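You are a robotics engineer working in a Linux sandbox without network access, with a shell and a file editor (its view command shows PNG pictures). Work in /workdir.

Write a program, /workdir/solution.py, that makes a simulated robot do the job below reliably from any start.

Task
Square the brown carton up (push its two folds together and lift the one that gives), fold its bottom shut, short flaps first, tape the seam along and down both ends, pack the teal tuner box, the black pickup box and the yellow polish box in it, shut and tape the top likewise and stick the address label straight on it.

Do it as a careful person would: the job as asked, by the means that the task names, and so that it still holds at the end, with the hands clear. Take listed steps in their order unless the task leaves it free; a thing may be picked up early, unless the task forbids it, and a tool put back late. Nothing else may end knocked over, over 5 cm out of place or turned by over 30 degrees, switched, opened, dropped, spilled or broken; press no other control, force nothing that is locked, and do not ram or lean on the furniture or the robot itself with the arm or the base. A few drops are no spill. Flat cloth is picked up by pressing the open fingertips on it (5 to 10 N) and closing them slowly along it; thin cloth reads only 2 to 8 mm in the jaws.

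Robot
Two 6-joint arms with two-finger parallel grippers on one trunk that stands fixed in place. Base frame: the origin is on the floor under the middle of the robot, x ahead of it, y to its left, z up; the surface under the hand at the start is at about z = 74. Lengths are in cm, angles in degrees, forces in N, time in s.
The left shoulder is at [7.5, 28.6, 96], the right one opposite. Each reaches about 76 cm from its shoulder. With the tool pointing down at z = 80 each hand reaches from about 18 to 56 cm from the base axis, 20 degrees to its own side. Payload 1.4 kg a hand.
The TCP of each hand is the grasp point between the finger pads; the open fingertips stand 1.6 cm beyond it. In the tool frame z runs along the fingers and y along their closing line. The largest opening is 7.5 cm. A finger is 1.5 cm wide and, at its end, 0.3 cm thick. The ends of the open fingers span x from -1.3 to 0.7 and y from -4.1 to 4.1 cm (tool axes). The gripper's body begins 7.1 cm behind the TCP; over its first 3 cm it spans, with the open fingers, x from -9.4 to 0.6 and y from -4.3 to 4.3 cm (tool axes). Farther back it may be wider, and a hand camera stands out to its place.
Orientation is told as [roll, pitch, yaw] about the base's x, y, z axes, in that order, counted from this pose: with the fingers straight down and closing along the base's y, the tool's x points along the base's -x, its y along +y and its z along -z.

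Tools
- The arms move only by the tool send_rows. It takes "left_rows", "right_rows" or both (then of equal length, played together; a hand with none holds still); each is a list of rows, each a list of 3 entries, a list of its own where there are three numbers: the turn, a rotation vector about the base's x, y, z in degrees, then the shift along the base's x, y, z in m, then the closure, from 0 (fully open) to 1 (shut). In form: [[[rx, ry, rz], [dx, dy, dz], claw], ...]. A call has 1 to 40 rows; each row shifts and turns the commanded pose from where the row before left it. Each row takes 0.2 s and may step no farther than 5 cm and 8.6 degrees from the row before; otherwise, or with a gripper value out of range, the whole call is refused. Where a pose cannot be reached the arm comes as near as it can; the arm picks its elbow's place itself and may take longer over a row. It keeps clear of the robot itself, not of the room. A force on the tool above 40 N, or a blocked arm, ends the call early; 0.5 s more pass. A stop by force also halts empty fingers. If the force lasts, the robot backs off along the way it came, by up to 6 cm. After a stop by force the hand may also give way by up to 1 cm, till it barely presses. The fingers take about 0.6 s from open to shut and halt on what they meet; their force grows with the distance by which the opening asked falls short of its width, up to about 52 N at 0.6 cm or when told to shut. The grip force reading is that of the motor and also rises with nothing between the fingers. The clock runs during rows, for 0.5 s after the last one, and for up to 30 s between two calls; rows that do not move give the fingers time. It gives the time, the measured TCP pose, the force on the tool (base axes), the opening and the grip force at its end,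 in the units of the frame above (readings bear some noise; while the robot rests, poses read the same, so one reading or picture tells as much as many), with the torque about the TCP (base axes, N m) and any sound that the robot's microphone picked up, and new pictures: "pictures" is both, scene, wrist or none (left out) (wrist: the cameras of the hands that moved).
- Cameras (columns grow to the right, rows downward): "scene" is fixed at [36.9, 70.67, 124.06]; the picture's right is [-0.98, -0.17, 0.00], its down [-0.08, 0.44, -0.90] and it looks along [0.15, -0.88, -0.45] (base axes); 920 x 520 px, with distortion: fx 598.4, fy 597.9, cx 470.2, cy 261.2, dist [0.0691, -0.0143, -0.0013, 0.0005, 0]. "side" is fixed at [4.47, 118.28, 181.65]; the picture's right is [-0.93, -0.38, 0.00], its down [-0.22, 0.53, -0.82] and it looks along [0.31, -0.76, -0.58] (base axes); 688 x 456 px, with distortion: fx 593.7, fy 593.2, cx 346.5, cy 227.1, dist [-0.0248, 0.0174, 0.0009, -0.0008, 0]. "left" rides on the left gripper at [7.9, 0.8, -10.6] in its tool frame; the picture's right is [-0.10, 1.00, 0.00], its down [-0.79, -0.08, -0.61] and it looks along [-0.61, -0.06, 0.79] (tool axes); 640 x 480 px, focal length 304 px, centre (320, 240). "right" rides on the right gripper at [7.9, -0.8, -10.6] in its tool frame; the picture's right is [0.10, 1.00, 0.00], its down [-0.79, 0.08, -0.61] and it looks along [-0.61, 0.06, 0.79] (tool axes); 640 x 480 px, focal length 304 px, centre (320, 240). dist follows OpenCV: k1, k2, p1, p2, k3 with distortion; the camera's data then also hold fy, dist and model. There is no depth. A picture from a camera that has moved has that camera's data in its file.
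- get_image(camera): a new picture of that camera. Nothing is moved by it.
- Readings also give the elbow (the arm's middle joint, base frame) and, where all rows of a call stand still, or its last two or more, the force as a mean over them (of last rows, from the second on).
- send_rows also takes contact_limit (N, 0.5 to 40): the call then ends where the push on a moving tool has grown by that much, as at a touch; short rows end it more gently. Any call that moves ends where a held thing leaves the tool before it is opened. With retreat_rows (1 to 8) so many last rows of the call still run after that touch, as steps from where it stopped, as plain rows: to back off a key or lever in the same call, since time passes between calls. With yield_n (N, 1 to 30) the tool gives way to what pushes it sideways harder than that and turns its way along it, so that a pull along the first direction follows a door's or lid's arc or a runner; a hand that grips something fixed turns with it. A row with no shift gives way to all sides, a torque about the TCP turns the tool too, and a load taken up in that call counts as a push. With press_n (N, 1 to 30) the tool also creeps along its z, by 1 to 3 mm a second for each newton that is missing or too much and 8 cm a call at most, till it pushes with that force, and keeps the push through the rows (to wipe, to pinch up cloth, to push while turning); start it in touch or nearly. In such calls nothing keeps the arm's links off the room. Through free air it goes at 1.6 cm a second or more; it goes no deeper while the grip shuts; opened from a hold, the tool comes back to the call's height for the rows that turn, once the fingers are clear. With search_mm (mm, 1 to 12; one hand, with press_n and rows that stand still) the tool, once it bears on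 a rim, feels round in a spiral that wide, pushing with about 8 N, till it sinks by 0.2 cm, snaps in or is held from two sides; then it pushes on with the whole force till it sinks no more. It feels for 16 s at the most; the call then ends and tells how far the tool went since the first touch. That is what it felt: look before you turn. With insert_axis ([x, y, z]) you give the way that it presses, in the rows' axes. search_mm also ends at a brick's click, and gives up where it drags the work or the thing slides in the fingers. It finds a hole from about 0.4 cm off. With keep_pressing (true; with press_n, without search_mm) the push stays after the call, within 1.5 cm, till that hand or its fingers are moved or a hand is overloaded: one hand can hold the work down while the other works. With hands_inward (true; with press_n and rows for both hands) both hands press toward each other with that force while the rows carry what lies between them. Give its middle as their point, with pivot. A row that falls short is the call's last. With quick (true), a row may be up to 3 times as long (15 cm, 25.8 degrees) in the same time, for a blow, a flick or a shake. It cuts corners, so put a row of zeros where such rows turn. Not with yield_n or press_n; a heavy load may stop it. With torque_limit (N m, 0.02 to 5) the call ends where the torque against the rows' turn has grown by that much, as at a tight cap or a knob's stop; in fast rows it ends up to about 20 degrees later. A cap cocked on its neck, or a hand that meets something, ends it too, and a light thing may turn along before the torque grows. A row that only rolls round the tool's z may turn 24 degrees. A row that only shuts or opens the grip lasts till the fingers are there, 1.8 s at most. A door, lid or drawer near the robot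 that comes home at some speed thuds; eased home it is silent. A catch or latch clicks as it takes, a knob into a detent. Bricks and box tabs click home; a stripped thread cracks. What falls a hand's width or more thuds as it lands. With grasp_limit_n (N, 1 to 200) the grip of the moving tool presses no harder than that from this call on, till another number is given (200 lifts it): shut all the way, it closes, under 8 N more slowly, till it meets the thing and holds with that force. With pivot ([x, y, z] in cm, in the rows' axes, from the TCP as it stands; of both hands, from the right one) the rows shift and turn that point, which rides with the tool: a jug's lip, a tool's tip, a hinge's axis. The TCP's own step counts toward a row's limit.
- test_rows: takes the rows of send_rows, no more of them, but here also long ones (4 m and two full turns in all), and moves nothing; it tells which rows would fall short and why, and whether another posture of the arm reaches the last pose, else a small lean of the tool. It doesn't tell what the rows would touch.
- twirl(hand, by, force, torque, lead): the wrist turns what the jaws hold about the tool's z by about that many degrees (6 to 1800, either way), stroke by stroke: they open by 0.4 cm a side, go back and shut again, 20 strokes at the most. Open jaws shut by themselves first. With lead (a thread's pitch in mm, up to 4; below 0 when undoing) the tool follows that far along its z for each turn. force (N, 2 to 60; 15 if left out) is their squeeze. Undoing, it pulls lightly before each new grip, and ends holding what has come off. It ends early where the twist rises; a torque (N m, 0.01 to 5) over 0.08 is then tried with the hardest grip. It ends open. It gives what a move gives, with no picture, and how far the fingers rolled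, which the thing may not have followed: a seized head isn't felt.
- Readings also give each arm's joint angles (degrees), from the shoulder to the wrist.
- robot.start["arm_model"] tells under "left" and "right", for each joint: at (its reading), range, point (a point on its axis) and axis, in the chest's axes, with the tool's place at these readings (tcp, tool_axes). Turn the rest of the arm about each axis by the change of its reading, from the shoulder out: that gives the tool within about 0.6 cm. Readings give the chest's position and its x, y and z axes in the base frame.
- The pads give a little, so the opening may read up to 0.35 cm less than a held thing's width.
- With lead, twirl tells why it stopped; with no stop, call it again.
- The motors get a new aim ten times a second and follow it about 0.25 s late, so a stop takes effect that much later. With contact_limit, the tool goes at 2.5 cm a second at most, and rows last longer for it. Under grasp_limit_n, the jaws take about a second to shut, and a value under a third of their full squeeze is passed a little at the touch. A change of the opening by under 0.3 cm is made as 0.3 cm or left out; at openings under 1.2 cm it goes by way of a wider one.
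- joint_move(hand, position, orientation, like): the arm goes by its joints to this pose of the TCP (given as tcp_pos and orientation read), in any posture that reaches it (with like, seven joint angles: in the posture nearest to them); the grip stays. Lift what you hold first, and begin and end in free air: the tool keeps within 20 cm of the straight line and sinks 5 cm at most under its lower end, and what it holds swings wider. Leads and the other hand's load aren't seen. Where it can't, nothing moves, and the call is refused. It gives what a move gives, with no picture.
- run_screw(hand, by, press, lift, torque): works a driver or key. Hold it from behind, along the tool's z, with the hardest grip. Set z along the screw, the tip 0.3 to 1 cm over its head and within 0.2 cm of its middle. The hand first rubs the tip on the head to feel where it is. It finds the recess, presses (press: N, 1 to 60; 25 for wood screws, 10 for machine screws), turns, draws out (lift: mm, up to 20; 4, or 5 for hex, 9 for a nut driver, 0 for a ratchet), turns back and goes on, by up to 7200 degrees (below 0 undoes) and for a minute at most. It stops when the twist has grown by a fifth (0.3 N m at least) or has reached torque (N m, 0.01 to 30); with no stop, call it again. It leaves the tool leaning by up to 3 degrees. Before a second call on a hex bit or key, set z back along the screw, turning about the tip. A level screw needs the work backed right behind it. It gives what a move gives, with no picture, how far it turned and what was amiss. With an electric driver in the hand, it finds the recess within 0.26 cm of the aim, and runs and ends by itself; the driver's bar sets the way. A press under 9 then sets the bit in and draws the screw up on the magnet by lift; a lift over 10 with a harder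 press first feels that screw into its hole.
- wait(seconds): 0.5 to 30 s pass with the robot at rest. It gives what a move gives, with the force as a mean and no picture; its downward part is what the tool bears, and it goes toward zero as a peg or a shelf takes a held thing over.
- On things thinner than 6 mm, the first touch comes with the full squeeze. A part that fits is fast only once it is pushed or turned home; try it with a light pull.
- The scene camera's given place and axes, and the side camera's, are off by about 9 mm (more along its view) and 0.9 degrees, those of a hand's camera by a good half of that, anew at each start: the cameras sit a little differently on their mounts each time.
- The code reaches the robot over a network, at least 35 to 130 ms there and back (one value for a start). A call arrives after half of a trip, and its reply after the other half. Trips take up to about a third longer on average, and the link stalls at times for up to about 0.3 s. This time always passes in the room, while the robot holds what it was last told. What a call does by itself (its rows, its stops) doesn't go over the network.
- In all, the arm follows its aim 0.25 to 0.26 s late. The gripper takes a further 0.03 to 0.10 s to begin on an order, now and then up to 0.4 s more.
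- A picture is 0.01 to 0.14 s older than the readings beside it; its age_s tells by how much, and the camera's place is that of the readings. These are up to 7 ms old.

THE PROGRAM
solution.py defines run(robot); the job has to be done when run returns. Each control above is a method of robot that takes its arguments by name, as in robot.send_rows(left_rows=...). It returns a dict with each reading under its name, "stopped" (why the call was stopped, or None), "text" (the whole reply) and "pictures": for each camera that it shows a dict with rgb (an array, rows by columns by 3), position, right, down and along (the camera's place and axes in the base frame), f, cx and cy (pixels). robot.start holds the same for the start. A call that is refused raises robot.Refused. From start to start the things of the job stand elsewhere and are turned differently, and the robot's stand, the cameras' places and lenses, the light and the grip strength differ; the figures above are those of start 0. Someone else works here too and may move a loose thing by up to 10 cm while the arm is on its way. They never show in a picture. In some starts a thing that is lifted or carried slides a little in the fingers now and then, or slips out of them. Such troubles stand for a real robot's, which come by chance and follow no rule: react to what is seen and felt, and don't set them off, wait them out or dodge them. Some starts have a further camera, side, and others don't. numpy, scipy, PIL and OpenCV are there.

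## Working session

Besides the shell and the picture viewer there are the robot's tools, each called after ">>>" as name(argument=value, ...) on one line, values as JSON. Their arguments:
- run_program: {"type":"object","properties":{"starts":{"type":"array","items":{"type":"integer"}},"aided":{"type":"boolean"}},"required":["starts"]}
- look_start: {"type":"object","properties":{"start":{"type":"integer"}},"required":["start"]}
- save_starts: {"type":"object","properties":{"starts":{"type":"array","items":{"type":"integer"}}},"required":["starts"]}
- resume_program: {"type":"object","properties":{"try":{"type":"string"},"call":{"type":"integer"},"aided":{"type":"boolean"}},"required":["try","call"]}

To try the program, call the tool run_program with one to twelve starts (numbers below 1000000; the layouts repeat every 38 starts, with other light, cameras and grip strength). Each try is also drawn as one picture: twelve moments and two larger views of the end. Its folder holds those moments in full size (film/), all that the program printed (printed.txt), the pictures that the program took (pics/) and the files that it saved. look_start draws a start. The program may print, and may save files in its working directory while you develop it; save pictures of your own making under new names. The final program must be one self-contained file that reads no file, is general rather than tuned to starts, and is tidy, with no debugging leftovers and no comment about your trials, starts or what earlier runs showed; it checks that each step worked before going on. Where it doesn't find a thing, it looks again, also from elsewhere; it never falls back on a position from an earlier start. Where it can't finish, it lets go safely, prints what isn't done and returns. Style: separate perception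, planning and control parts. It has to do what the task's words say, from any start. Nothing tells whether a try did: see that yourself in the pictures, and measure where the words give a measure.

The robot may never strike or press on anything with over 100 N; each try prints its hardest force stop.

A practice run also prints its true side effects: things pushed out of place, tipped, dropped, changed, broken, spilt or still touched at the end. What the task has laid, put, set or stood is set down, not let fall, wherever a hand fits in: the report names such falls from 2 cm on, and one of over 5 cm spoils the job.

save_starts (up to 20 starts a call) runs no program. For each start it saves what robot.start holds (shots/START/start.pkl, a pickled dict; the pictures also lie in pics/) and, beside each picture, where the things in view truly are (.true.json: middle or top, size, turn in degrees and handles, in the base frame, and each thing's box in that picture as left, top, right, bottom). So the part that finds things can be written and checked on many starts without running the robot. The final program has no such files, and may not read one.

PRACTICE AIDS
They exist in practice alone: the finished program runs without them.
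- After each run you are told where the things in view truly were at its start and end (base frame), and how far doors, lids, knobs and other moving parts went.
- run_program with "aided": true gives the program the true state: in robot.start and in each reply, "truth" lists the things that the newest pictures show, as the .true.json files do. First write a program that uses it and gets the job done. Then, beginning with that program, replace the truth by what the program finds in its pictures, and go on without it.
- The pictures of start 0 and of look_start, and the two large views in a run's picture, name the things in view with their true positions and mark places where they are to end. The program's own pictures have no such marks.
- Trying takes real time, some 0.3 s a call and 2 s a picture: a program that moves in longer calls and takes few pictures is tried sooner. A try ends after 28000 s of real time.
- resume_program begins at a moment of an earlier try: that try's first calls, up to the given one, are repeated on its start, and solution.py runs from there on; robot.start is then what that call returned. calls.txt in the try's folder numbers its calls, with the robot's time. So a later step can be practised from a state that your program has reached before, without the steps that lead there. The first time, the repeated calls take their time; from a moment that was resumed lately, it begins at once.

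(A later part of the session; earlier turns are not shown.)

```bash
cd /workdir; cat src/c_calib.py exp/lib5.py; cat exp/e31.py
```

```text
# ---------------------------------------------------------------- perception: the arms' own errors

CAMERA_MOUNT = {"left": Pose((7.95, 0.78, -10.65), from_rotvec((-28.45, -31.34, 91.8))),
                "right": Pose((7.95, -0.78, -10.65), from_rotvec((-30.6, -27.7, 81.12)))}
GRIPPER_OUTLINE = np.array([(228, 180), (252, 215), (250, 372), (290, 372), (294, 326), (372, 322), (364, 186),
                            (396, 170), (456, 246), (528, 304), (558, 360), (512, 480), (118, 480), (115, 404),
                            (60, 345), (158, 272)])
GEAR_PLAY = vec(0.0, 0.11, 0.11, 0.11, 0.13, 0.0)
GEAR_GIVE = vec(0.0, 0.03, 0.03, 0.28, 0.22, 0.0)


def joint_axes(hand, q):
    """A point on each joint's axis, the axes and the tool pose."""
    s = SIDE[hand]
    shoulder, elbow, wrist, centre, tool = arm_points(hand, q)
    heading = turn(Z, -s * q[0])
    swing = heading @ turn(Y, q[1] + q[2] + q[3])[:, 0]
    points = np.array([arm_base(hand), shoulder, elbow, wrist, centre, centre])
    return points, np.array([-s * Z, heading[:, 1], heading[:, 1], heading[:, 1], -s * swing, -s * tool.R[:, 2]]), tool


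def joint_torques(hand, q, force, at):
    """Torques in N m that a force on the tool puts on the joints."""
    points, axes, _ = joint_axes(hand, q)
    return (np.cross(at - points, force) * axes).sum(axis=1) / 100


def weight_torques(hand, q):
    points, axes, tool = joint_axes(hand, q)
    masses = ((2, 1.4, (points[1] + points[2]) / 2), (3, 1.0, (points[2] + points[3]) / 2), (3, 0.45, points[3]),
              (4, 0.4, points[4]), (6, 0.7, tool(-3.5, 0, -9)))
    torques = np.zeros(6)
    for joints, mass, at in masses:
        lever = at - points[:joints]
        torques[:joints] += 0.0981 * mass * (lever[:, 0] * axes[:joints, 1] - lever[:, 1] * axes[:joints, 0])
    return torques


class ArmModel:
    """Links an arm's readings to where its tool and camera truly are."""

    SPREAD = vec(1.0, 1.0, 1.0, 1.0, 1.0, 3.0, 0.35, 0.35, 0.35, 0.4, 0.4, 0.4, 0.4, 0.8)

    def __init__(self, hand, errors=None):
        self.hand = hand
        self.errors = np.zeros(14) if errors is None else np.array(errors, float)
        nominal = CAMERA_MOUNT[hand]
        self.mount = Pose(nominal.p + self.errors[6:9], from_rotvec(self.errors[9:12]) @ nominal.R)
        self.lean = Pose().turned(X, self.errors[12], arm_base(hand)).turned(Y, self.errors[13], arm_base(hand))

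    def joint_errors(self, q):
        torques = weight_torques(self.hand, q)
        return self.errors[:6] + GEAR_PLAY * np.tanh(torques / 0.05) + GEAR_GIVE * torques

    def tool(self, readings):
        return self.lean @ forward(self.hand, readings + self.joint_errors(readings))

    def camera(self, readings):
        return self.tool(readings) @ self.mount

    def readings(self, pose):
        q = inverse(self.hand, self.lean.inv() @ pose)
        return None if q is None else q - self.joint_errors(q)


class View:
    """One picture of a hand camera with the joint readings at which it was taken."""

    def __init__(self, hand, picture, readings, model):
        self.hand = hand
        self.rgb = np.ascontiguousarray(picture["rgb"], np.uint8)
        self.f, self.centre = float(picture["f"]), vec(picture["cx"] - 0.5, picture["cy"] - 0.5)
        self.readings = readings
        self.pose = model.camera(readings)
        outline = GRIPPER_OUTLINE if hand == "left" else GRIPPER_OUTLINE * (-1, 1) + (640, 0)
        self.free = cv2.fillPoly(np.ones(self.rgb.shape[:2], np.uint8), [outline.astype(np.int32)], 0)

    def project(self, points):
        local = self.pose.inv()(points)
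        return self.centre + self.f * local[..., :2] / np.maximum(local[..., 2:], 0.5)

    def local_rays(self, pixels):
        flat = (np.asarray(pixels, float) - self.centre) / self.f
        rays = np.concatenate([flat, np.ones(flat.shape[:-1] + (1,))], axis=-1)
        return rays / np.linalg.norm(rays, axis=-1, keepdims=True)


def match_features(views):
    """Corresponding points of all pairs of views: the views' numbers and the rays in the cameras' frames."""
    sift = cv2.SIFT_create(1500, contrastThreshold=0.012)
    rays, codes = [], []
    for view in views:
        spots, code = sift.detectAndCompute(cv2.cvtColor(view.rgb, cv2.COLOR_RGB2GRAY), view.free)
        code = np.ones((0, 128), np.float32) if code is None else code
        rays.append(view.local_rays(np.reshape([spot.pt for spot in spots], (-1, 2)) - 0.25))
        codes.append(np.sqrt(code / code.sum(axis=1, keepdims=True)))
    found = []
    for i, j in itertools.combinations(range(len(views)), 2):
        if min(len(codes[i]), len(codes[j])) < 20:
            continue
        likeness = codes[i] @ codes[j].T
        rows, best, back = np.arange(len(likeness)), likeness.argmax(axis=1), likeness.argmax(axis=0)
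        first = 1 - likeness[rows, best]
        likeness[rows, best] = 0
        keep = rows[(first < 0.6 * (1 - likeness.max(axis=1))) & (back[best] == rows)]
        if len(keep) >= 12:
            found.append(np.column_stack([np.full(len(keep), i), np.full(len(keep), j), rays[i][keep], rays[j][best[keep]]]))
    found = np.vstack(found) if found else np.zeros((0, 8))
    return found[:, 0].astype(int), found[:, 1].astype(int), found[:, 2:5], found[:, 5:]


def ray_misses(cameras, matches):
    """By what angle matched rays miss each other, and how that changes with both cameras' poses."""
    i, j, a, b = matches
    places, axes = np.array([c.p for c in cameras]), np.array([c.R for c in cameras])
    a, b = np.einsum("nij,nj->ni", axes[i], a), np.einsum("nij,nj->ni", axes[j], b)
    base = places[j] - places[i]
    ta, bt, ab = np.cross(base, a), np.cross(b, base), np.cross(a, b)
    norm = np.sqrt((ta ** 2 + bt ** 2).sum(axis=1, keepdims=True)) + 1e-6
    miss = (base * ab).sum(axis=1, keepdims=True) / norm
    by_shift = ab / norm - miss * base / (base ** 2).sum(axis=1, keepdims=True)
    slopes = np.zeros((len(i), len(cameras), 6))
    slopes[np.arange(len(i)), i] = np.hstack([-by_shift, np.radians(np.cross(a, bt) / norm)])
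    slopes[np.arange(len(i)), j] = np.hstack([by_shift, np.radians(np.cross(b, ta) / norm)])
    return miss[:, 0], slopes.reshape(len(i), -1)


def table_misses(cameras, matches):
    """By what angles matched rays miss each other on the table top, and how that changes with both cameras' poses."""
    places, axes = np.array([c.p for c in cameras]), np.array([c.R for c in cameras])
    count = len(matches[0])
    miss, length, slopes = np.zeros((count, 2)), np.zeros(count), np.zeros((count, 2, len(cameras), 6))
    for sign, k, rays in ((1, matches[0], matches[2]), (-1, matches[1], matches[3])):
        rays = np.einsum("nij,nj->ni", axes[k], rays)
        depth = (TABLE_Z - places[k, 2]) / rays[:, 2]
        by_shift = np.eye(3)[:2] - rays[:, :2, None] * Z / rays[:, 2, None, None]
        by_turn = np.radians(np.cross(rays[:, None], by_shift)) * depth[:, None, None]
        slopes[np.arange(count), :, k] = sign * np.concatenate([by_shift, by_turn], axis=2)
        miss += sign * (places[k] + rays * depth[:, None])[:, :2]
        length += (depth / rays[:, 2]) ** 2
    length = np.sqrt(length)
    return (miss / length[:, None]).ravel(), (slopes / length[:, None, None, None]).reshape(2 * count, -1)


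def triangulate(cameras, matches):
    """Places of the matched points, and which of them were seen from well apart."""
    i, j, a, b = matches
    places, axes = np.array([c.p for c in cameras]), np.array([c.R for c in cameras])
    a, b = np.einsum("nij,nj->ni", axes[i], a), np.einsum("nij,nj->ni", axes[j], b)
    across = np.cross(a, b)
    size = (across ** 2).sum(axis=1)
    depth = (np.cross(places[j] - places[i], b) * across).sum(axis=1) / (size + 1e-12)
    return places[i] + a * depth[:, None], (size > 0.03) & (depth > 8) & (depth < 70)


def table_matches(cameras, matches):
    """Those matches that lie in the most crowded level plane near the table's height."""
    points, sure = triangulate(cameras, matches)
    sure &= (np.abs(ray_misses(cameras, matches)[0]) < 0.003) & (np.abs(points[:, 2] - TABLE_Z) < 2.5)
    around = np.column_stack([np.ones(len(points)), points[:, :2] - (45, 0)])
    planes = np.array(list(itertools.product(TABLE_Z + np.arange(-1.5, 1.5, 0.1), *[np.arange(-0.03, 0.031, 0.005)] * 2)))
    sample = np.flatnonzero(sure)[::max(1, sure.sum() // 600)]
    heights = points[sample, 2:] - around[sample] @ planes.T
    plane = planes[(np.exp(-(heights / 0.15) ** 2) - (heights < -0.4)).sum(axis=0).argmax()]
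    return tuple(part[sure & (np.abs(points[:, 2] - around @ plane) < 0.25)] for part in matches)


def calibrate(views, matches):
    """Fits both arms' joint and camera errors to the matched rays and the table. Returns the models and sound points."""
    count = len(views)
    spread = np.concatenate([ArmModel.SPREAD] * 2 + [vec(0.05, 0.05, 0.05, 0.1, 0.1, 0.1)] * count)
    chain = np.hstack([np.zeros((6 * count, 28)), np.eye(6 * count)])
    first = {hand: 14 * k for k, hand in enumerate(SIDE)}
    for n, view in enumerate(views):
        nominal = ArmModel(view.hand).camera(view.readings)
        for k, step in enumerate(np.eye(14) * 0.1):
            moved = ArmModel(view.hand, step).camera(view.readings)
            chain[6 * n:6 * n + 6, first[view.hand] + k] = 10 * np.r_[moved.p - nominal.p, rotvec(moved.R @ nominal.R.T)]
    x, on_table = np.zeros(len(spread)), None
    for step in range(34):
        models = {hand: ArmModel(hand, x[k:k + 14]) for hand, k in first.items()}
        cameras = [models[view.hand].camera(view.readings) for view in views]
        cameras = [Pose(c.p + d[:3], from_rotvec(d[3:]) @ c.R) for c, d in zip(cameras, x[28:].reshape(-1, 6))]
        if step in (24, 29):
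            on_table = table_matches(cameras, matches)
        terms = [(*ray_misses(cameras, matches), max(0.0025, 0.1 * 0.8 ** step))]
        if on_table and len(on_table[0]):
            terms.append((*table_misses(cameras, on_table), 0.01 if step < 27 else 0.0025))
        normal, pull = np.diag(spread ** -2), x / spread ** 2
        for miss, slopes, scale in terms:
            weight = 1 / (1 + (miss / scale) ** 2) / scale
            slopes *= weight[:, None]
            normal += chain.T @ (slopes.T @ slopes) @ chain
            pull += chain.T @ (slopes.T @ (miss * weight))
        x -= np.linalg.solve(normal, pull)
    for view, camera in zip(views, cameras):
        view.pose = camera
    points, sure = triangulate(cameras, matches)
    return models, points[sure & (np.abs(terms[0][0]) < 0.003)]

def show(room, hand, aims, K, others=None, touched=None):
    if touched:
        for k, a in enumerate(aims):
            p = a.posture(hand); o = others[k] if isinstance(others, list) else others
            log("    ", k, "margin", round(joint_margin(hand, a.pose)), "room", room.clearance(p, None, ("carton",)), "touched", room.clearance(p, None, ("carton",), touched[k]), "other", o and ball_gap(p.bulk, o.bulk))
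    log(hand, "ease", room.last_ease, "z", K.pose.R.T @ aims[2].pose.R[:, 2], K.pose.R.T @ aims[-1].pose.R[:, 2], "x", K.pose.R.T @ aims[2].pose.R[:, 0], "at", K.pose.inv()(aims[-1].place))
def fold_shorts(spy, room, arms):
    K = spy.upper(); room.blocks["carton"] = K.hull()
    SL = [(a, 6.4, 4.0) for a in (0, 20, 40, 60, 75, 75, 75)]
    SR = [(0, 6.6, 3.8), (20, 6.6, 3.8), (40, 6.6, 3.8), (60, 6.4, 3.8), (78, 6.1, 3.8), (90, 5.3, 1.5), (102, 4.6, 1.5)]
    tl = [K.blocks(max(20, a)) for a, _, _ in SL[:1] * 2 + SL]; tr = [K.blocks(max(20, a)) for a, _, _ in SR[:1] * 2 + SR]
    L = room.choose("left", fold_options(K, 0, 1, SL, [2.5]), ignore=("carton",), touched=tl); show(room, "left", L, K, None, tl)
    Lp = [a.posture("left") for a in L]; Lp[-1] = span_aim(K, 92).posture("left")
    R = room.choose("right", fold_options(K, 0, -1, SR, [2.5, 1.5, 3.5]), Lp, ignore=("carton",), touched=tr); show(room, "right", R, K, Lp, tr)
    arms.travel("left", L[0]); arms.travel("right", R[0])
    arms.move({"left": L[1], "right": R[1]}); arms.settle("left", "right")
    for k in range(2, 9):
        arms.move({"left": L[k], "right": R[k]}, pace=1.0); spy.state(None); log("   contacts", contact(spy, arms, "left", "left"), contact(spy, arms, "right", "right"))
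        if spy.wall < 65: raise Trouble("shear")
    arms.move({"left": [L[5].away(0), L[4].away(0), L[3].away(Z)]}, pace=1.2); spy.state()
    K = spy.upper(); room.blocks["carton"] = K.hull()
    arms.move({"left": span_aim(K, 28, 0)}, rest=2); arms.settle("left")
    arms.move({"left": [span_aim(K, 45, 0.2), span_aim(K, 60, 0.5), span_aim(K, 76, 0.9), span_aim(K, 93)]}, pace=1.0); spy.state()
    hold = arms.aim["left"].changed(push=-Z * 6, point=vec(0.7, 0, 1.6))
    arms.move({"left": hold, "right": [R[7].away(0), R[7].away(Z * 2 - K.pose.R[:, 0] * 2), R[7].away(Z * 9 - K.pose.R[:, 0] * 6)]}, pace=1.5); spy.state(); spy.state("left")
    log("L tips in K", spy.upper().pose.inv()(arms.pose("left")([(0.7, 3.75, 1.6), (0.7, -3.75, 1.6)])).round(2).tolist())
def without(blocks, k): return blocks[:k] + blocks[k + 1:]
def fold_longs(spy, room, arms):
    K = spy.upper(); room.blocks["carton"] = K.hull()
    A = (0, 18, 35, 50, 66); me = arms.posture("left")
    tf = [without(K.blocks(92, (0, a)), 7) for a in (0, 0) + A]
    F = room.choose("right", pinch_options(K, A), [me] * 5 + [None] * 2, ignore=("carton",), touched=tf); show(room, "right", F, K)
    arms.travel("right", F[0]); arms.move({"right": F[1]}, pace=1.2); arms.settle("right"); arms.grip("right", 0)
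    arms.move({"right": F[3:5]}, pace=1.0)
    arms.move({"left": arms.aim["left"].away(-arms.aim["left"].pose.R[:, 2] * 12)}, pace=2)
    arms.move({"right": F[5:]}, pace=1.0); spy.state()
    K = spy.upper(); room.blocks["carton"] = K.hull()
    S = [(0, 6.9, 4.5), (12, 7.0, 4.5), (24, 7.0, 4.5), (38, 7.0, 4.5), (56, 6.8, 4.5), (74, 6.5, 4.5), (91, 6.2, 4.5)]
    tn = [K.blocks(92, (max(20, a), 66 if a < 50 else 46)) for a, _, _ in S[:1] * 2 + S]
    N = room.choose("left", fold_options(K, 1, 1, S, [-3]), [arms.posture("right")] * 6 + [F[5].posture("right")] * 3, ignore=("carton",), touched=tn); show(room, "left", N, K)
    arms.travel("left", N[0]); arms.move({"left": N[1]}, pace=1.2); arms.settle("left")
    back = [F[6]] * 4 + [F[5], F[5].toward(F[4], 0.3), F[5].toward(F[4], 0.7)]
    arms.move({"left": N[2:], "right": [r.changed(push=-l.push * vec(1, 1, 0) * 0.9 - Z * 6 * (k < 5)) for k, (l, r) in enumerate(zip(N[2:], back))]}, pace=0.8); spy.state()
    arms.move({"left": [a.away(0) for a in N[7:4:-1]] + [N[5].away(Z * 4 + K.pose.R[:, 1] * 2)]}, pace=1.5)
    arms.grip("right", 3); arms.move({"right": arms.aim["right"].away(-arms.aim["right"].pose.R[:, 2] * 5)}); spy.state()
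    arms.travel("left", Aim(Pose((32, 24, 100), TOOL_DOWN), gap=6.0))
    K = spy.upper(); room.blocks["carton"] = K.hull(above=12)
    H = room.choose("right", fin_options(K), arms.posture("left"), ignore=("carton",)); show(room, "right", H, K)
    arms.travel("right", H[0]); arms.settle("right")
    for h in H[1:]: arms.move({"right": h}, pace=0.8); spy.state(None)
    spy.state()
    log("R tip in K", spy.upper().pose.inv()(arms.pose("right")(-1.3, 0, 1.6)), "felt", K.pose.R.T @ arms.felt("right"))
def set_gun(room, gun):
    for k in ("gun", "gun0", "gun1", "gun2"): room.blocks.pop(k, None)
    if gun is not None: room.blocks.update({f"gun{k}": b for k, b in enumerate(gun_blocks(gun))})
GUNS = ("gun0", "gun1", "gun2")
def swing_gun(spy, room, arms, goal):
    gun = spy.gun(); set_gun(room, gun); poses = swing_poses(gun, goal)
    log("gun clear of carton", [round(min(room.blocks["carton"].distances(p(GUN_BALLS[:, :3])) - GUN_BALLS[:, 3]), 1) for p in poses])
    A = room.choose("left", swing_options(poses), arms.posture("right"), ignore=GUNS, touched=[gun_blocks(p)[:2] for p in poses[:1] * 2 + poses + poses[-1:] * 2])
    log("swing ease", room.last_ease, to_rpy(A[1].pose.R), gun.inv()(A[1].pose.p))
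    arms.travel("left", A[0]); arms.move({"left": A[1]}, pace=1.5); arms.settle("left"); arms.grip("left", 0); spy.state("left", gun=True)
    arms.move({"left": A[3:-2]}, pace=1.5); arms.grip("left", 6); arms.move({"left": A[-1]}); spy.state("left", gun=True); spy.state(gun=True)
    if spy.gun().gap(goal)[1] > 20: log("gun not seen"); spy.truth["red tape gun"].update(centre=goal.p, yaw=goal.yaw)
    set_gun(room, spy.gun())
def take_gun(spy, room, arms):
    gun = spy.gun(); set_gun(room, gun); g = Aim(gun @ TAPING_GRASP, gap=6.0)
    log("take ease", room.ease("left", g, arms.posture("right"), None, GUNS, gun_blocks(gun)[:2]), why(room, "left", g, arms.posture("right")), len(FINGER_OUTLINE), len(HOUSING))
    arms.travel("left", g.away(Z * 6)); arms.move({"left": g}, pace=1.5); arms.settle("left"); arms.grip("left", 0); spy.state("left", gun=True)
    set_gun(room, None); arms.load["left"] = gun_load(TAPING_GRASP)
    for dz in (1.5, 3, 3):
        arms.move({"left": arms.aim["left"].away(Z * dz)}, pace=1.0); spy.state(gun=True); log("felt", arms.felt("left"), arms.strain("left"))
    spy.state("left")
def roller(spy, arms):
    K = spy.upper(); P = arms.pose("left") @ TAPING_GRASP.inv(); h = K.pose.R.T @ -P.R[:, 0]
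    log("    roller", K.pose.inv()(P(ROLLER)), "h", round(math.degrees(math.atan2(h[2], h[0]))), "felt", K.pose.R.T @ arms.felt("left"), "true", K.pose.inv()(vec(*spy.truth["red tape gun"]["centre"])) - K.pose.inv()(P.p) if spy.seen else "")
def look_at(spy, room, arms, hand, point, direction, dist, ignore=()):
    opts = []
    for a, b, roll in itertools.product((0, -20, 20, -40, 40), (0, -15, 15, -30), range(0, 360, 30)):
        d = turn(Z, a) @ turn(np.cross(Z, direction), b) @ unit(direction)
        R = tool_axes(d, np.cross(d, Z)) @ turn(Z, roll) @ turn(X, -15)
        opts.append(((abs(a) + abs(b)) / 40, [Aim(Pose(point - d * dist, R) @ CAMERA_MOUNT[hand].inv(), gap=arms.opening[hand])]))
    a = room.choose(hand, opts, arms.posture(OTHER[hand]), ignore=ignore, least=2.0)[0]
    arms.travel(hand, a); spy.state(hand)
def run(robot):
    spy, room, arms = dev_rig(robot); blocks35(room); set_gun(room, None)
    arms.opening["left"] = 0; arms.recalibrate(arms.models)
    arms.load["left"] = gun_load(TAPING_GRASP); arms.weight["left"] = (3.0, TAPING_GRASP.inv()(0.5, -1, 0))
    spy.state(); K = spy.upper(); room.blocks["carton"] = K.hull(above=5.5)
    r = arms.aim["right"].changed(point=vec(-1.3, 0, 1.6)); arms.move({"right": r.changed(push=-Z * 18)}, pace=0.8)
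    ey, ex = K.pose.R[:, 1], K.pose.R[:, 0]; end, top = WALL_HALF[0] + CARD / 2 + ROLLER_RADIUS, SHUT_HEIGHT + ROLLER_RADIUS
    def at(x, z, fx, fz, h, y=0): return Aim(gun_on(K, x, z, h).shifted(ey * y) @ TAPING_GRASP, ex * fx + Z * fz, TAPING_GRASP.inv()(ROLLER), 0)
    log(why(room, "left", at(-end - 2, -2, 0, 0, 88), arms.posture("right"), arms.load["left"]))
    arms.move({"left": [at(-end - 2, 10, 0, 0, 88), at(-end - 2, -2, 0, 0, 88), at(-end - 0.5, -2, 0, 0, 88)]}, pace=1.5); arms.settle("left")
    S = [(-end, z, 8, 0) for z in (-2, -1, 0, 1, 2, 3, 4)] + [(-end, 4.8, 7, 0), (-end - 0.3, 4.8, 0, 0), (-end - 0.3, top + 0.6, 0, 0), (-10.2, top + 0.6, 0, 0), (-10.2, top, 0, -9), (-8, top, 0, -9), (-5, top, 0, -9)]
    for s in S:
        arms.move({"left": at(*s, 88)}, pace=0.7); log("station", s); roller(spy, arms)
    arms.move({"left": at(-5, top + 8, 0, 0, 88)}); spy.state(); spy.state("right")
    arms.travel("left", Aim(gun_on(K, 0, 14, 60).shifted(ey * 16) @ TAPING_GRASP, gap=0))
    arms.move({"right": arms.aim["right"].away(Z * 8)})
    look_at(spy, room, arms, "right", K.pose(-11.3, 0, 3), ex - Z * 0.8, 18)
```

```bash
cd /workdir; cat mock.py dev.py lg.sh lt.sh last.sh mont.py; cat exp/lib1.py; ls exp
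```

```text
#!/usr/bin/env python3
# dry run of solution.py without physics: mock.py RUN_DIR [local call number]
import sys, os, pickle, runpy, numpy as np, time
src = os.path.abspath(sys.argv[1]); os.makedirs('/tmp/mock', exist_ok=True); os.chdir('/tmp/mock')
G = runpy.run_path('/workdir/solution.py'); globals().update({k: G[k] for k in ('Pose','from_rpy','to_rpy','from_rotvec','inverse')})
if src.endswith('.pkl'):
    r = pickle.load(open(src, 'rb')); import glob, json
    truth = {t['name']: t for f in glob.glob(os.path.dirname(src) + '/pics/*.true.json') for t in json.load(open(f))['things']}
else:
    f = open(src + '/replies.pkl', 'rb'); want = int(sys.argv[2]) if len(sys.argv) > 2 else 10**9
    while True:
        try: n, rr, tt = pickle.load(f)
        except EOFError: break
        r, truth = rr, tt
        if n >= want: break
class Robot:
    class Refused(Exception): pass
    def __init__(s):
        s.r = dict(r, truth=list(truth.values()), stopped=None, text='', pictures={}); s.start = dict(s.r)
        s.P = {h: Pose(r[h + '_tcp_pos'], from_rpy(r[h + '_orientation'])) for h in ('left', 'right')}
    def send_rows(s, **k):
        for h in s.P:
            rows = k.get(h + '_rows')
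            if not rows: continue
            assert 1 <= len(rows) <= 40
            for w, d, c in rows:
                assert np.linalg.norm(w) <= 8.6 and np.linalg.norm(d) <= 0.05 and 0 <= c <= 1
                s.P[h] = Pose(s.P[h].p + 100 * np.array(d), from_rotvec(w) @ s.P[h].R)
            n = len(rows)
            s.r.update({h + '_tcp_pos': list(s.P[h].p), h + '_orientation': list(to_rpy(s.P[h].R)), h + '_joint angles': list(np.insert(inverse(h, s.P[h]), 2, 0)), h + '_finger_gap': round(max(7.5 * (1 - c), float(os.environ.get('GAP', 0))), 2)})
        s.r['t'] += 0.2 * n + 0.6
        return dict(s.r)
    def get_image(s, camera): return dict(s.r, pictures={camera: dict(rgb=np.zeros((480, 640, 3), np.uint8), f=304, cx=320, cy=240)})
    def joint_move(s, **k): return dict(s.r)
    def wait(s, **k): return dict(s.r)
t = time.time(); R = Robot(); G['run'](R); print('mock ok; robot time', round(R.r['t'] - r['t']), 'cpu', round(time.time() - t))
# offline helpers
import json, pickle, glob, os, sys
for _f in ('a_kin','b_body','c_calib','d_things','f_plan','f2_flaps','f2_gun','g_ctl'): exec(open(f'/workdir/src/{_f}.py').read())
np.set_printoptions(precision=2, suppress=True, linewidth=200)
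def load(path):
    d=json.load(open(path[:-4]+'.json')); d['rgb']=cv2.imread(path)[:,:,::-1].copy(); return d
def campose(d):
    M=np.array([d['right'],d['down'],d['along']],float).T
    return Pose(d['position'],Rotation.from_matrix(M).as_matrix())
def proj(d,pts,P=None):
    P=P or campose(d); c=P.inv()(np.asarray(pts,float))
    return np.stack([d['f']*c[...,0]/c[...,2]+d['cx'],d['f']*c[...,1]/c[...,2]+d['cy']],-1)
def truth(i):
    th={}
    for f in glob.glob(f'/workdir/shots/{i}/pics/*.true.json'):
        for t in json.load(open(f))['things']: th[t['name']]=t
    return th
def draw(im,uv,col=(255,0,0),closed=True):
    cv2.polylines(im,[np.round(np.asarray(uv)*16).astype(np.int32)],closed,col,1,cv2.LINE_AA,4)
def save(im,name='/workdir/pics/m.png'): cv2.imwrite(name,im[:,:,::-1])
def grid(ims,cols,w=None):
    if w: ims=[cv2.resize(i,(w,int(i.shape[0]*w/i.shape[1])),interpolation=cv2.INTER_AREA) for i in ims]
    h=max(i.shape[0] for i in ims); ww=max(i.shape[1] for i in ims); rows=(len(ims)+cols-1)//cols
    M=np.zeros((rows*h,cols*ww,3),np.uint8)
    for k,i in enumerate(ims): M[(k//cols)*h:(k//cols)*h+i.shape[0],(k%cols)*ww:(k%cols)*ww+i.shape[1]]=i
    return M
CAL35 = {"left": [1.13, 0.67, -0.4, -1.34, -0.39, 0.25, -0.31, -0.08, -0.2, 0.37, 0.11, 0.01, -0.06, -0.95], "right": [-0.48, 0.64, 0.02, 1.0, 1.12, -4.56, 0.05, 0.21, 0.12, 0.08, 0.16, -0.14, -0.4, -1.23]}
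def replies(run):
    f=open(f'/workdir/runs/{run}/replies.pkl','rb'); out=[]
    while True:
        try: out.append(pickle.load(f))
        except EOFError: return out
def projd(d,pts):
    c=campose(d).inv()(np.asarray(pts,float))
    return cv2.projectPoints(c,np.zeros(3),np.zeros(3),np.array([[d['f'],0,d['cx']],[0,d.get('fy',d['f']),d['cy']],[0,0,1]]),np.array(d.get('dist',[0]*5),float))[0][:,0]
#!/bin/bash
# compact view of the last log
grep -v '^L [0-9]\|^right \|^left ' $(/workdir/last.sh)/log.txt | sed 's/ T \[.*//; s/ gap 0.0//; s/  */ /g; s/\[ /[/g' | cut -c1-${1:-150}
#!/bin/bash
grep -v "^#.* l tip.*gap 2.18 $\|^[0-9]* {" $(/workdir/last.sh)log.txt | sed 's/ T \[.*//; s/  */ /g; s/\[ /[/g; s/ wall / w/' | awk '{if ($1=="carton") {if ($0==p) next; p=$0} print}' | cut -c1-${1:-150}
#!/bin/bash
ls -d /workdir/runs/*/ | sort | tail -1
#!/usr/bin/env python3
import sys
from PIL import Image, ImageDraw
# usage: mont.py out cols width files...
out,cols,w=sys.argv[1],int(sys.argv[2]),int(sys.argv[3]); fs=sys.argv[4:]
ims=[Image.open(f).convert('RGB') for f in fs]
ims=[im.resize((w,int(im.height*w/im.width)),Image.LANCZOS) for im in ims]
h=max(im.height for im in ims); rows=(len(ims)+cols-1)//cols
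M=Image.new('RGB',(w*cols,h*rows))
for k,(im,f) in enumerate(zip(ims,fs)):
    ImageDraw.Draw(im).text((4,4),f.split('/')[-1][:-4],fill=(0,255,0))
    M.paste(im,((k%cols)*w,(k//cols)*h))
M.save(out)

def poke(axes, point, direction, force=0.0):
    """The aim at which the shut fingers' foremost corner pushes on a point."""
    corner = touch_pose(axes, point, direction)[1]
    return Aim(Pose(point - axes @ corner, axes), direction * force, corner)

def carry(spy, room, arms, lines, hulls, F=7, pace=1.0, pics=True):
    """lines: poses with x along the clamp line"""
    reach = WALL_HALF[0] + CARD / 2
    def aims(h, R, steps):
        return [poke(l.R @ lines[0].R.T @ R, l(SIDE[h] * (reach + out), 0, 0), -SIDE[h] * l.R[:, 0], f) for l, out, f in steps]
    steps = [(lines[0], 3, 0), (lines[0], 0.6, 0), (lines[0], -0.1, 0)] + [(l, 0, F) for l in lines] + [(lines[-1], 0, 0), (lines[-1], 3, 0)]
    touched = [[hulls[0]]] * 3 + [[b] for b in hulls] + [[hulls[-1]]] * 2
    A = {}
    for h in SIDE:
        d = -SIDE[h] * lines[0].R[:, 0]
        A[h] = room.choose(h, ((1.5 * abs(R[:, 2] @ d - 0.8), aims(h, R, steps)) for R in TOOL_TURNS if R[:, 2] @ d > 0.55), 0, ignore=("carton",), touched=touched)
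        log(h, to_rpy(A[h][0].pose.R), "facing", A[h][0].pose.R[:, 2] @ d, "ease", min(room.ease(h, a.pose, 0, None, None, ("carton",), t) for a, t in zip(A[h], touched)))
    both = lambda k: {h: A[h][k] for h in SIDE}
    for h in SIDE: arms.travel(h, A[h][0].pose, SHUT)
    arms.move(both(1), pace=1.2); arms.settle("left", "right")
    arms.move(both(2), pace=0.4); arms.move(both(3), pace=0.5)
    for k in range(4, len(steps) - 2):
        arms.move(both(k), pace=pace)
        if pics: spy.state()
    arms.move(both(-2), pace=0.7); arms.move(both(-1), pace=1.5); spy.state()
def shift_standing(spy, room, arms, K, goal, z=91.3):
    ks = [K.pose.toward(goal, s).shifted(Z * dz) for s, dz in ((0, 0), (0, 1.2), (0.5, 1.2), (1, 1.2), (1, 0))]
    carry(spy, room, arms, [k.shifted(Z * (z - K.pose.p[2])) for k in ks], [Carton(k).hull() for k in ks])
ctl0.py
e1.py
e10.py
e11.py
e12.py
e13.py
e14.py
e15.py
e16.py
e17.py
e18.py
e2.py
e20.py
e21.py
e22.py
e23.py
e24.py
e25.py
e26.py
e27.py
e28.py
e29.py
e3.py
e30.py
e31.py
e4.py
e5.py
e6.py
e7.py
e8.py
e9.py
flipsearch.py
gunsearch.py
lib1.py
lib2.py
lib3.py
lib4.py
lib5.py
```

```bash
cd /workdir; cat exp/e11.py exp/e12.py | cut -c1-260
```

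```text
def run(robot):
    g = Rig(robot)
    def frame():
        c = g.truth["brown carton"]; return Pose(c["centre"][:2] + [74.0], turn(Z, c["yaw"]))
    C = frame(); ex, ey = C.R[:, 0], C.R[:, 1]
    RT = vec(0, -3.75, 1.6)
    def tip(p, lean=0, off=vec(0, 0, 1.6)):
        R = turn(ey, lean) @ tool_axes(-Z, -ey)
        return Pose(p - R @ off, R)
    LL, RL = -30, 18
    g.move(left=tip(C(-13, 0, 10), LL), right=tip(C(29, 0, 10), RL, RT), claw={"left": 1, "right": 0}, joint=True)
    g.move(left=tip(C(-12.3, 0, 1.5), LL), right=tip(C(28.2, 0, 2), RL, RT))
    def arc(ph, s, rl, r=16, F=0, deep=0.0):
        a = math.radians(ph)
        p = C(11 + s + r * math.cos(a) + 0.1, 0, 0.35 + r * math.sin(a))
        return loaded("right", tip(p, rl, RT - Z * deep), unit(C(-11 + s, 0, 0) - p) * F, at=p)
    for zt in (0.9, 1.15, 0.65):
        log("==", zt)
        C = frame()
        g.move(left=tip(C(-12.0, 0, 0.9), LL), right=tip(C(28.0, 0, zt), RL, RT), step=0.4)
        g.move(left=tip(C(-10.7, 0, 0.8), LL), step=0.3)
        g.move(left=loaded("left", tip(C(-10.7, 0, 0.6), LL), -Z * 8), step=0.3)
        dz = 0
        for x in (27.8, 27.4, 27.0):
            dz -= 0.8 * (C.inv()(g.pose("right")(RT))[2] - zt)
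            g.move(right=tip(C(x, 0, zt + dz), RL, RT), step=0.3)
        p = C(27, 0, zt + dz)
        g.move(right=loaded("right", tip(p, RL, RT), -ex * 8, p), step=0.3, ang=1)
        p = g.pose("right")(RT) + Z * 2.5
        g.move(right=loaded("right", tip(p, RL, RT), -ex * 10, p), step=0.4, ang=1); g.pic("right"); g.state()
        for F in (18, 26):
            r = g.move(right=loaded("right", tip(p, RL, RT), -ex * F, p), step=0.4, ang=1.5, hold=1, pictures="wrist"); g.state()
        if g.wall() > 5: break
        g.move(right=loaded("right", tip(p, RL, RT), -ex * 4, p), step=0.8); g.move(right=tip(p - Z * 2.5 + ex, RL, RT), step=0.6)
        g.pic("left")
    C = Pose(frame().p, C.R)
    for ph, F in [(22, 18), (34, 12), (48, 6), (62, 3)]:
        g.move(right=arc(ph, 0, 18, 16, F, deep=0.2 + ph / 200), step=0.8, pictures="wrist"); g.state()
    g.move(left=tip(C(-11.3, 0, 2.5), -33), step=0.8)
    for ph, s, ll, rl, deep in [(75, 3, -35, 12, 0.8), (88, 6, -40, 2, 1.2), (100, 8, -45, -8, 1.5)]:
        g.move(left=tip(C(-11.3 + s + 2.5 / math.tan(math.radians(ph)), 0, 2.5), ll), right=arc(ph, s, rl, 16, 2, deep), step=1.0, pictures="wrist"); g.state()
    g.move(left=tip(C(-10, 0, 7), -45), step=2)
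    g.move(left=tip(C(-22, 0, 20), -20), step=3)
    for ph in (112, 125, 135, 142):
        g.move(right=arc(ph, 8, -8, 15.8, 0, 1.5), step=1.0, pictures="wrist"); g.state()
    g.move(right=[arc(ph, 8, -8, 15.8, 0, 1.5) for ph in (130, 115, 100, 90)], step=1.5, pictures="scene"); g.state()
    g.move(right=g.cmd["right"].shifted(Z * 6 + ex), pictures="scene"); g.state()
def run(robot):
    g = Rig(robot)
    C = Pose((46.5, 6.8, 74.0), turn(Z, -90)); ex, ey = C.R[:, 0], C.R[:, 1]
    RT = vec(0.3, -3.75, 1.6); LT = vec(0, 0, 1.6)
    def tip(p, lean=0, off=LT, tilt=0):
        R = turn(ex, tilt) @ turn(ey, lean) @ tool_axes(-Z, -ey)
        return Pose(p - R @ off, R)
    def arc(ph, s, rl, F=0, N=0, tilt=25):
        a = math.radians(ph)
        p = C(11 + s + 16 * math.cos(a) + 0.1, 0, 0.2 + 16 * math.sin(a))
        return loaded("right", tip(p, rl, RT, tilt), unit(C(-11 + s, 0, 0) - p) * F - Z * N, at=p)
    g.cmd["right"] = Pose((46.54, -7.81, 90.79), from_rpy([20, 0, -0.2])); g.cmd["left"] = loaded("left", tip(Pose((46.5, 5.5, 74), C.R)(-10.7, 0, 0.6), -30), -Z * 8)
    for ph, s, lz, ll, rl, tilt, N in [(62, 0, 1.3, -33, 17, 8, 0), (72, 5, 1.3, -35, 15, 15, 0), (86, 10, 1.3, -39, 12, 22, 0), (100, 14, 1.0, -43, 8, 25, 0), (102, 14, 0.7, -43, -4, 25, 8)]:
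        g.move(left=loaded("left", tip(C(-11.3 + s, 0, lz), ll), ex * 8), right=arc(ph, s, rl, 9, N, tilt), step=1.0, ang=3, pictures="wrist"); g.state()
    g.move(left=tip(C(-2, 0, 2), -45), right=arc(102, 14, -4, 4, 10), step=1, pictures="wrist"); g.state()
    g.move(left=tip(C(-12, 0, 14), -30), step=3)
    for ph in (112, 125, 135, 142):
        g.move(right=arc(ph, 14, -4, 0, 10), step=1.0, pictures="wrist"); g.state()
    g.move(right=[arc(ph, 14, -4, 0, 6) for ph in (130, 115, 100, 90)], step=1.5, pictures="scene"); g.state()
    g.move(right=g.cmd["right"].shifted(Z * 4 + ex), pictures="scene"); g.state()
```

View /workdir/start0/pics/000_scene.png

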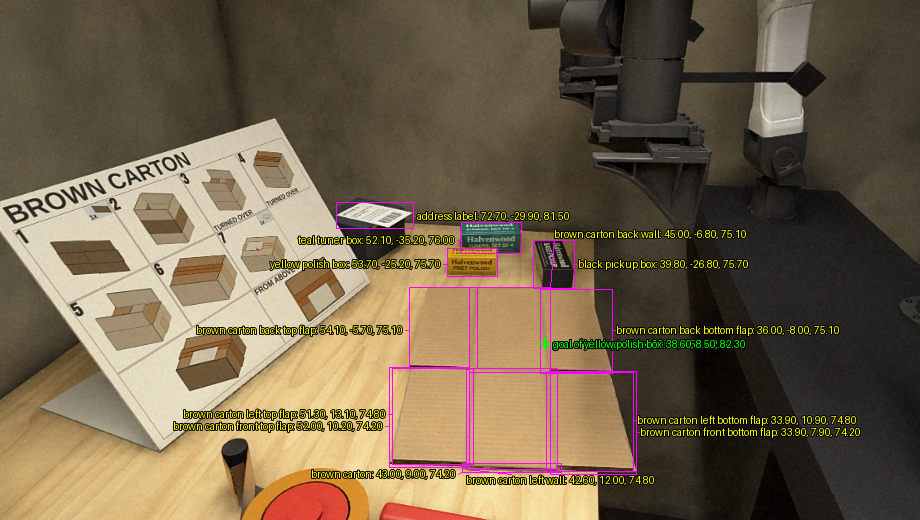

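```bash
cd /workdir; grep -l "swing_gun\|carry(" exp/e*.py; for f in e20 e21 e26 e27; do echo "== $f"; cut -c1-240 exp/$f.py | head -20; done; grep -n "swing_gun(" exp/e*.py | cut -c1-250; ls runs | tail -5; tail -3 runs/062*/calls.txt | cut -c1-200
```

```text
exp/e20.py
exp/e29.py
== e20
def run(robot):
    spy, room, arms = dev_rig(robot); blocks35(room)
    arms.move({"right": arms.pose("right").shifted(vec(-2, -3, 6))})
    C = Pose((46.3, -15.2, 82.33), turn(Z, -1))
    room.blocks["carton"] = Block(C, (26.3, 22.7, 16.7))
    L = lambda x, y, z, psi: Pose((x, y, z), turn(Z, psi))
    c0 = C(-4.2, 0, -0.8)
    carry(spy, room, arms, [L(*c0, -1), L(42, -14, 87, -1), L(42, -12, 91, -1), L(42, -10, 93.8, -1), L(43, -2, 93.8, -25), L(43.5, -2, 91.3, -25)])
    spy.state("left"); spy.state("right")
    log(spy.truth)
== e21
def run(robot):
    spy, room, arms = dev_rig(robot); blocks35(room)
    K = Carton(Pose((44.15, -0.25, 87.2), turn(Z, 69)))
    room.blocks["carton"] = K.hull()
    def to(*ks, pace=1.5):
        arms.move({h: [P[h][k] for k in ks] for h in SIDE}, pace=pace); spy.state()
    arms.move({h: arms.pose(h).shifted(vec(0, 1 * SIDE[h], 5)) for h in SIDE}); spy.state()
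    P = plan_fold(room, K, 1, (0, 25, 50, 70, 90), 70, {"left": 1, "right": -1})
    for h in SIDE: arms.travel(h, P[h][0], SHUT)
    to(1, 2); to(3); to(4); to(5)
    for d in (1, 2):
        arms.move({h: P[h][5].shifted(-Z * d) for h in SIDE}, pace=0.5); spy.state()
    spy.state("right")
    to(5, 4, 3, 2); spy.wait(seconds=5); spy.state()
== e26
def run(robot):
    spy, room, arms = dev_rig(robot); blocks35(room)
    arms.move({h: arms.pose(h).shifted(vec(0, 2 * SIDE[h], 5)) for h in SIDE}); spy.state()
    K = spy.upper(); room.blocks["carton"] = K.hull()
    angles = (0, 10, 20, 32, 50, 70, 90)
    P = plan_fold(room, K, 1, angles, 75, {"left": 1, "right": -1}, r=7.0)
    for h in SIDE: arms.travel(h, P[h][0], SHUT)
    for k in range(1, 8):
        a = angles[k - 1]
        arms.move({h: Aim(P[h][k], -K.flap(1, SIDE[h], a).R[:, 2] * 5 * min(1, a / 30)) for h in SIDE}, pace=1.0); spy.state(None)
        log("   contacts", contact(spy, arms, "left", "front"), contact(spy, arms, "right", "back"))
        if a >= 32 and spy.truth["brown carton back bottom flap"]["now"] < 15: break
    spy.state()
== e27
def run(robot):
    spy, room, arms = dev_rig(robot, cal=None, sync=False)
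    rng = np.random.default_rng(0); data = []
    home = {h: Pose((36, 24 * SIDE[h], 96), turn(Y, -25) @ TOOL_DOWN) for h in SIDE}
    arms.move(home)
    qh = {h: inverse(h, home[h]) for h in SIDE}; q = dict(qh)
    for k in range(110):
        size = (0.3, 1, 3, 8)[k % 4]; n = int(rng.choice([1, 2, 5])) if size < 8 else 5
        new = {}
        for h in SIDE:
            while True:
                c = q[h] + rng.normal(size=6) * size * vec(1, 1, 1, 2, 2, 2); P = forward(h, c)
                if P.p[2] > 88 and 28 < P.p[0] < 46 and 14 < P.p[1] * SIDE[h] < 33 and np.abs(c - qh[h]).max() < 35 and joint_margin(h, P) > 5: break
            new[h] = c
        arms.play({h: [Aim(forward(h, q[h] + (new[h] - q[h]) * (i + 1) / n)) for i in range(n)] for h in SIDE})
        r1 = {h: arms.readings(h) for h in SIDE}; f1 = {h: arms.force(h) for h in SIDE}
        if k % 5 == 0: arms.reply = spy.wait(seconds=2)
        data.append({h: (inverse(h, arms.command[h]), r1[h], arms.readings(h), n, f1[h]) for h in SIDE}); q = new
    pickle.dump(data, open("fric.pkl", "wb"))
exp/e29.py:6:    swing_gun(spy, room, arms, Pose((37, 27, 76.9), turn(Z, 47)) @ Pose(-ROLL)); take_gun(spy, room, arms)
058_start35
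059_start35
060_start35
061_start35
062_start35
253 345.5 s send_rows
254 350.1 s send_rows
255 350.2 s get_image
```

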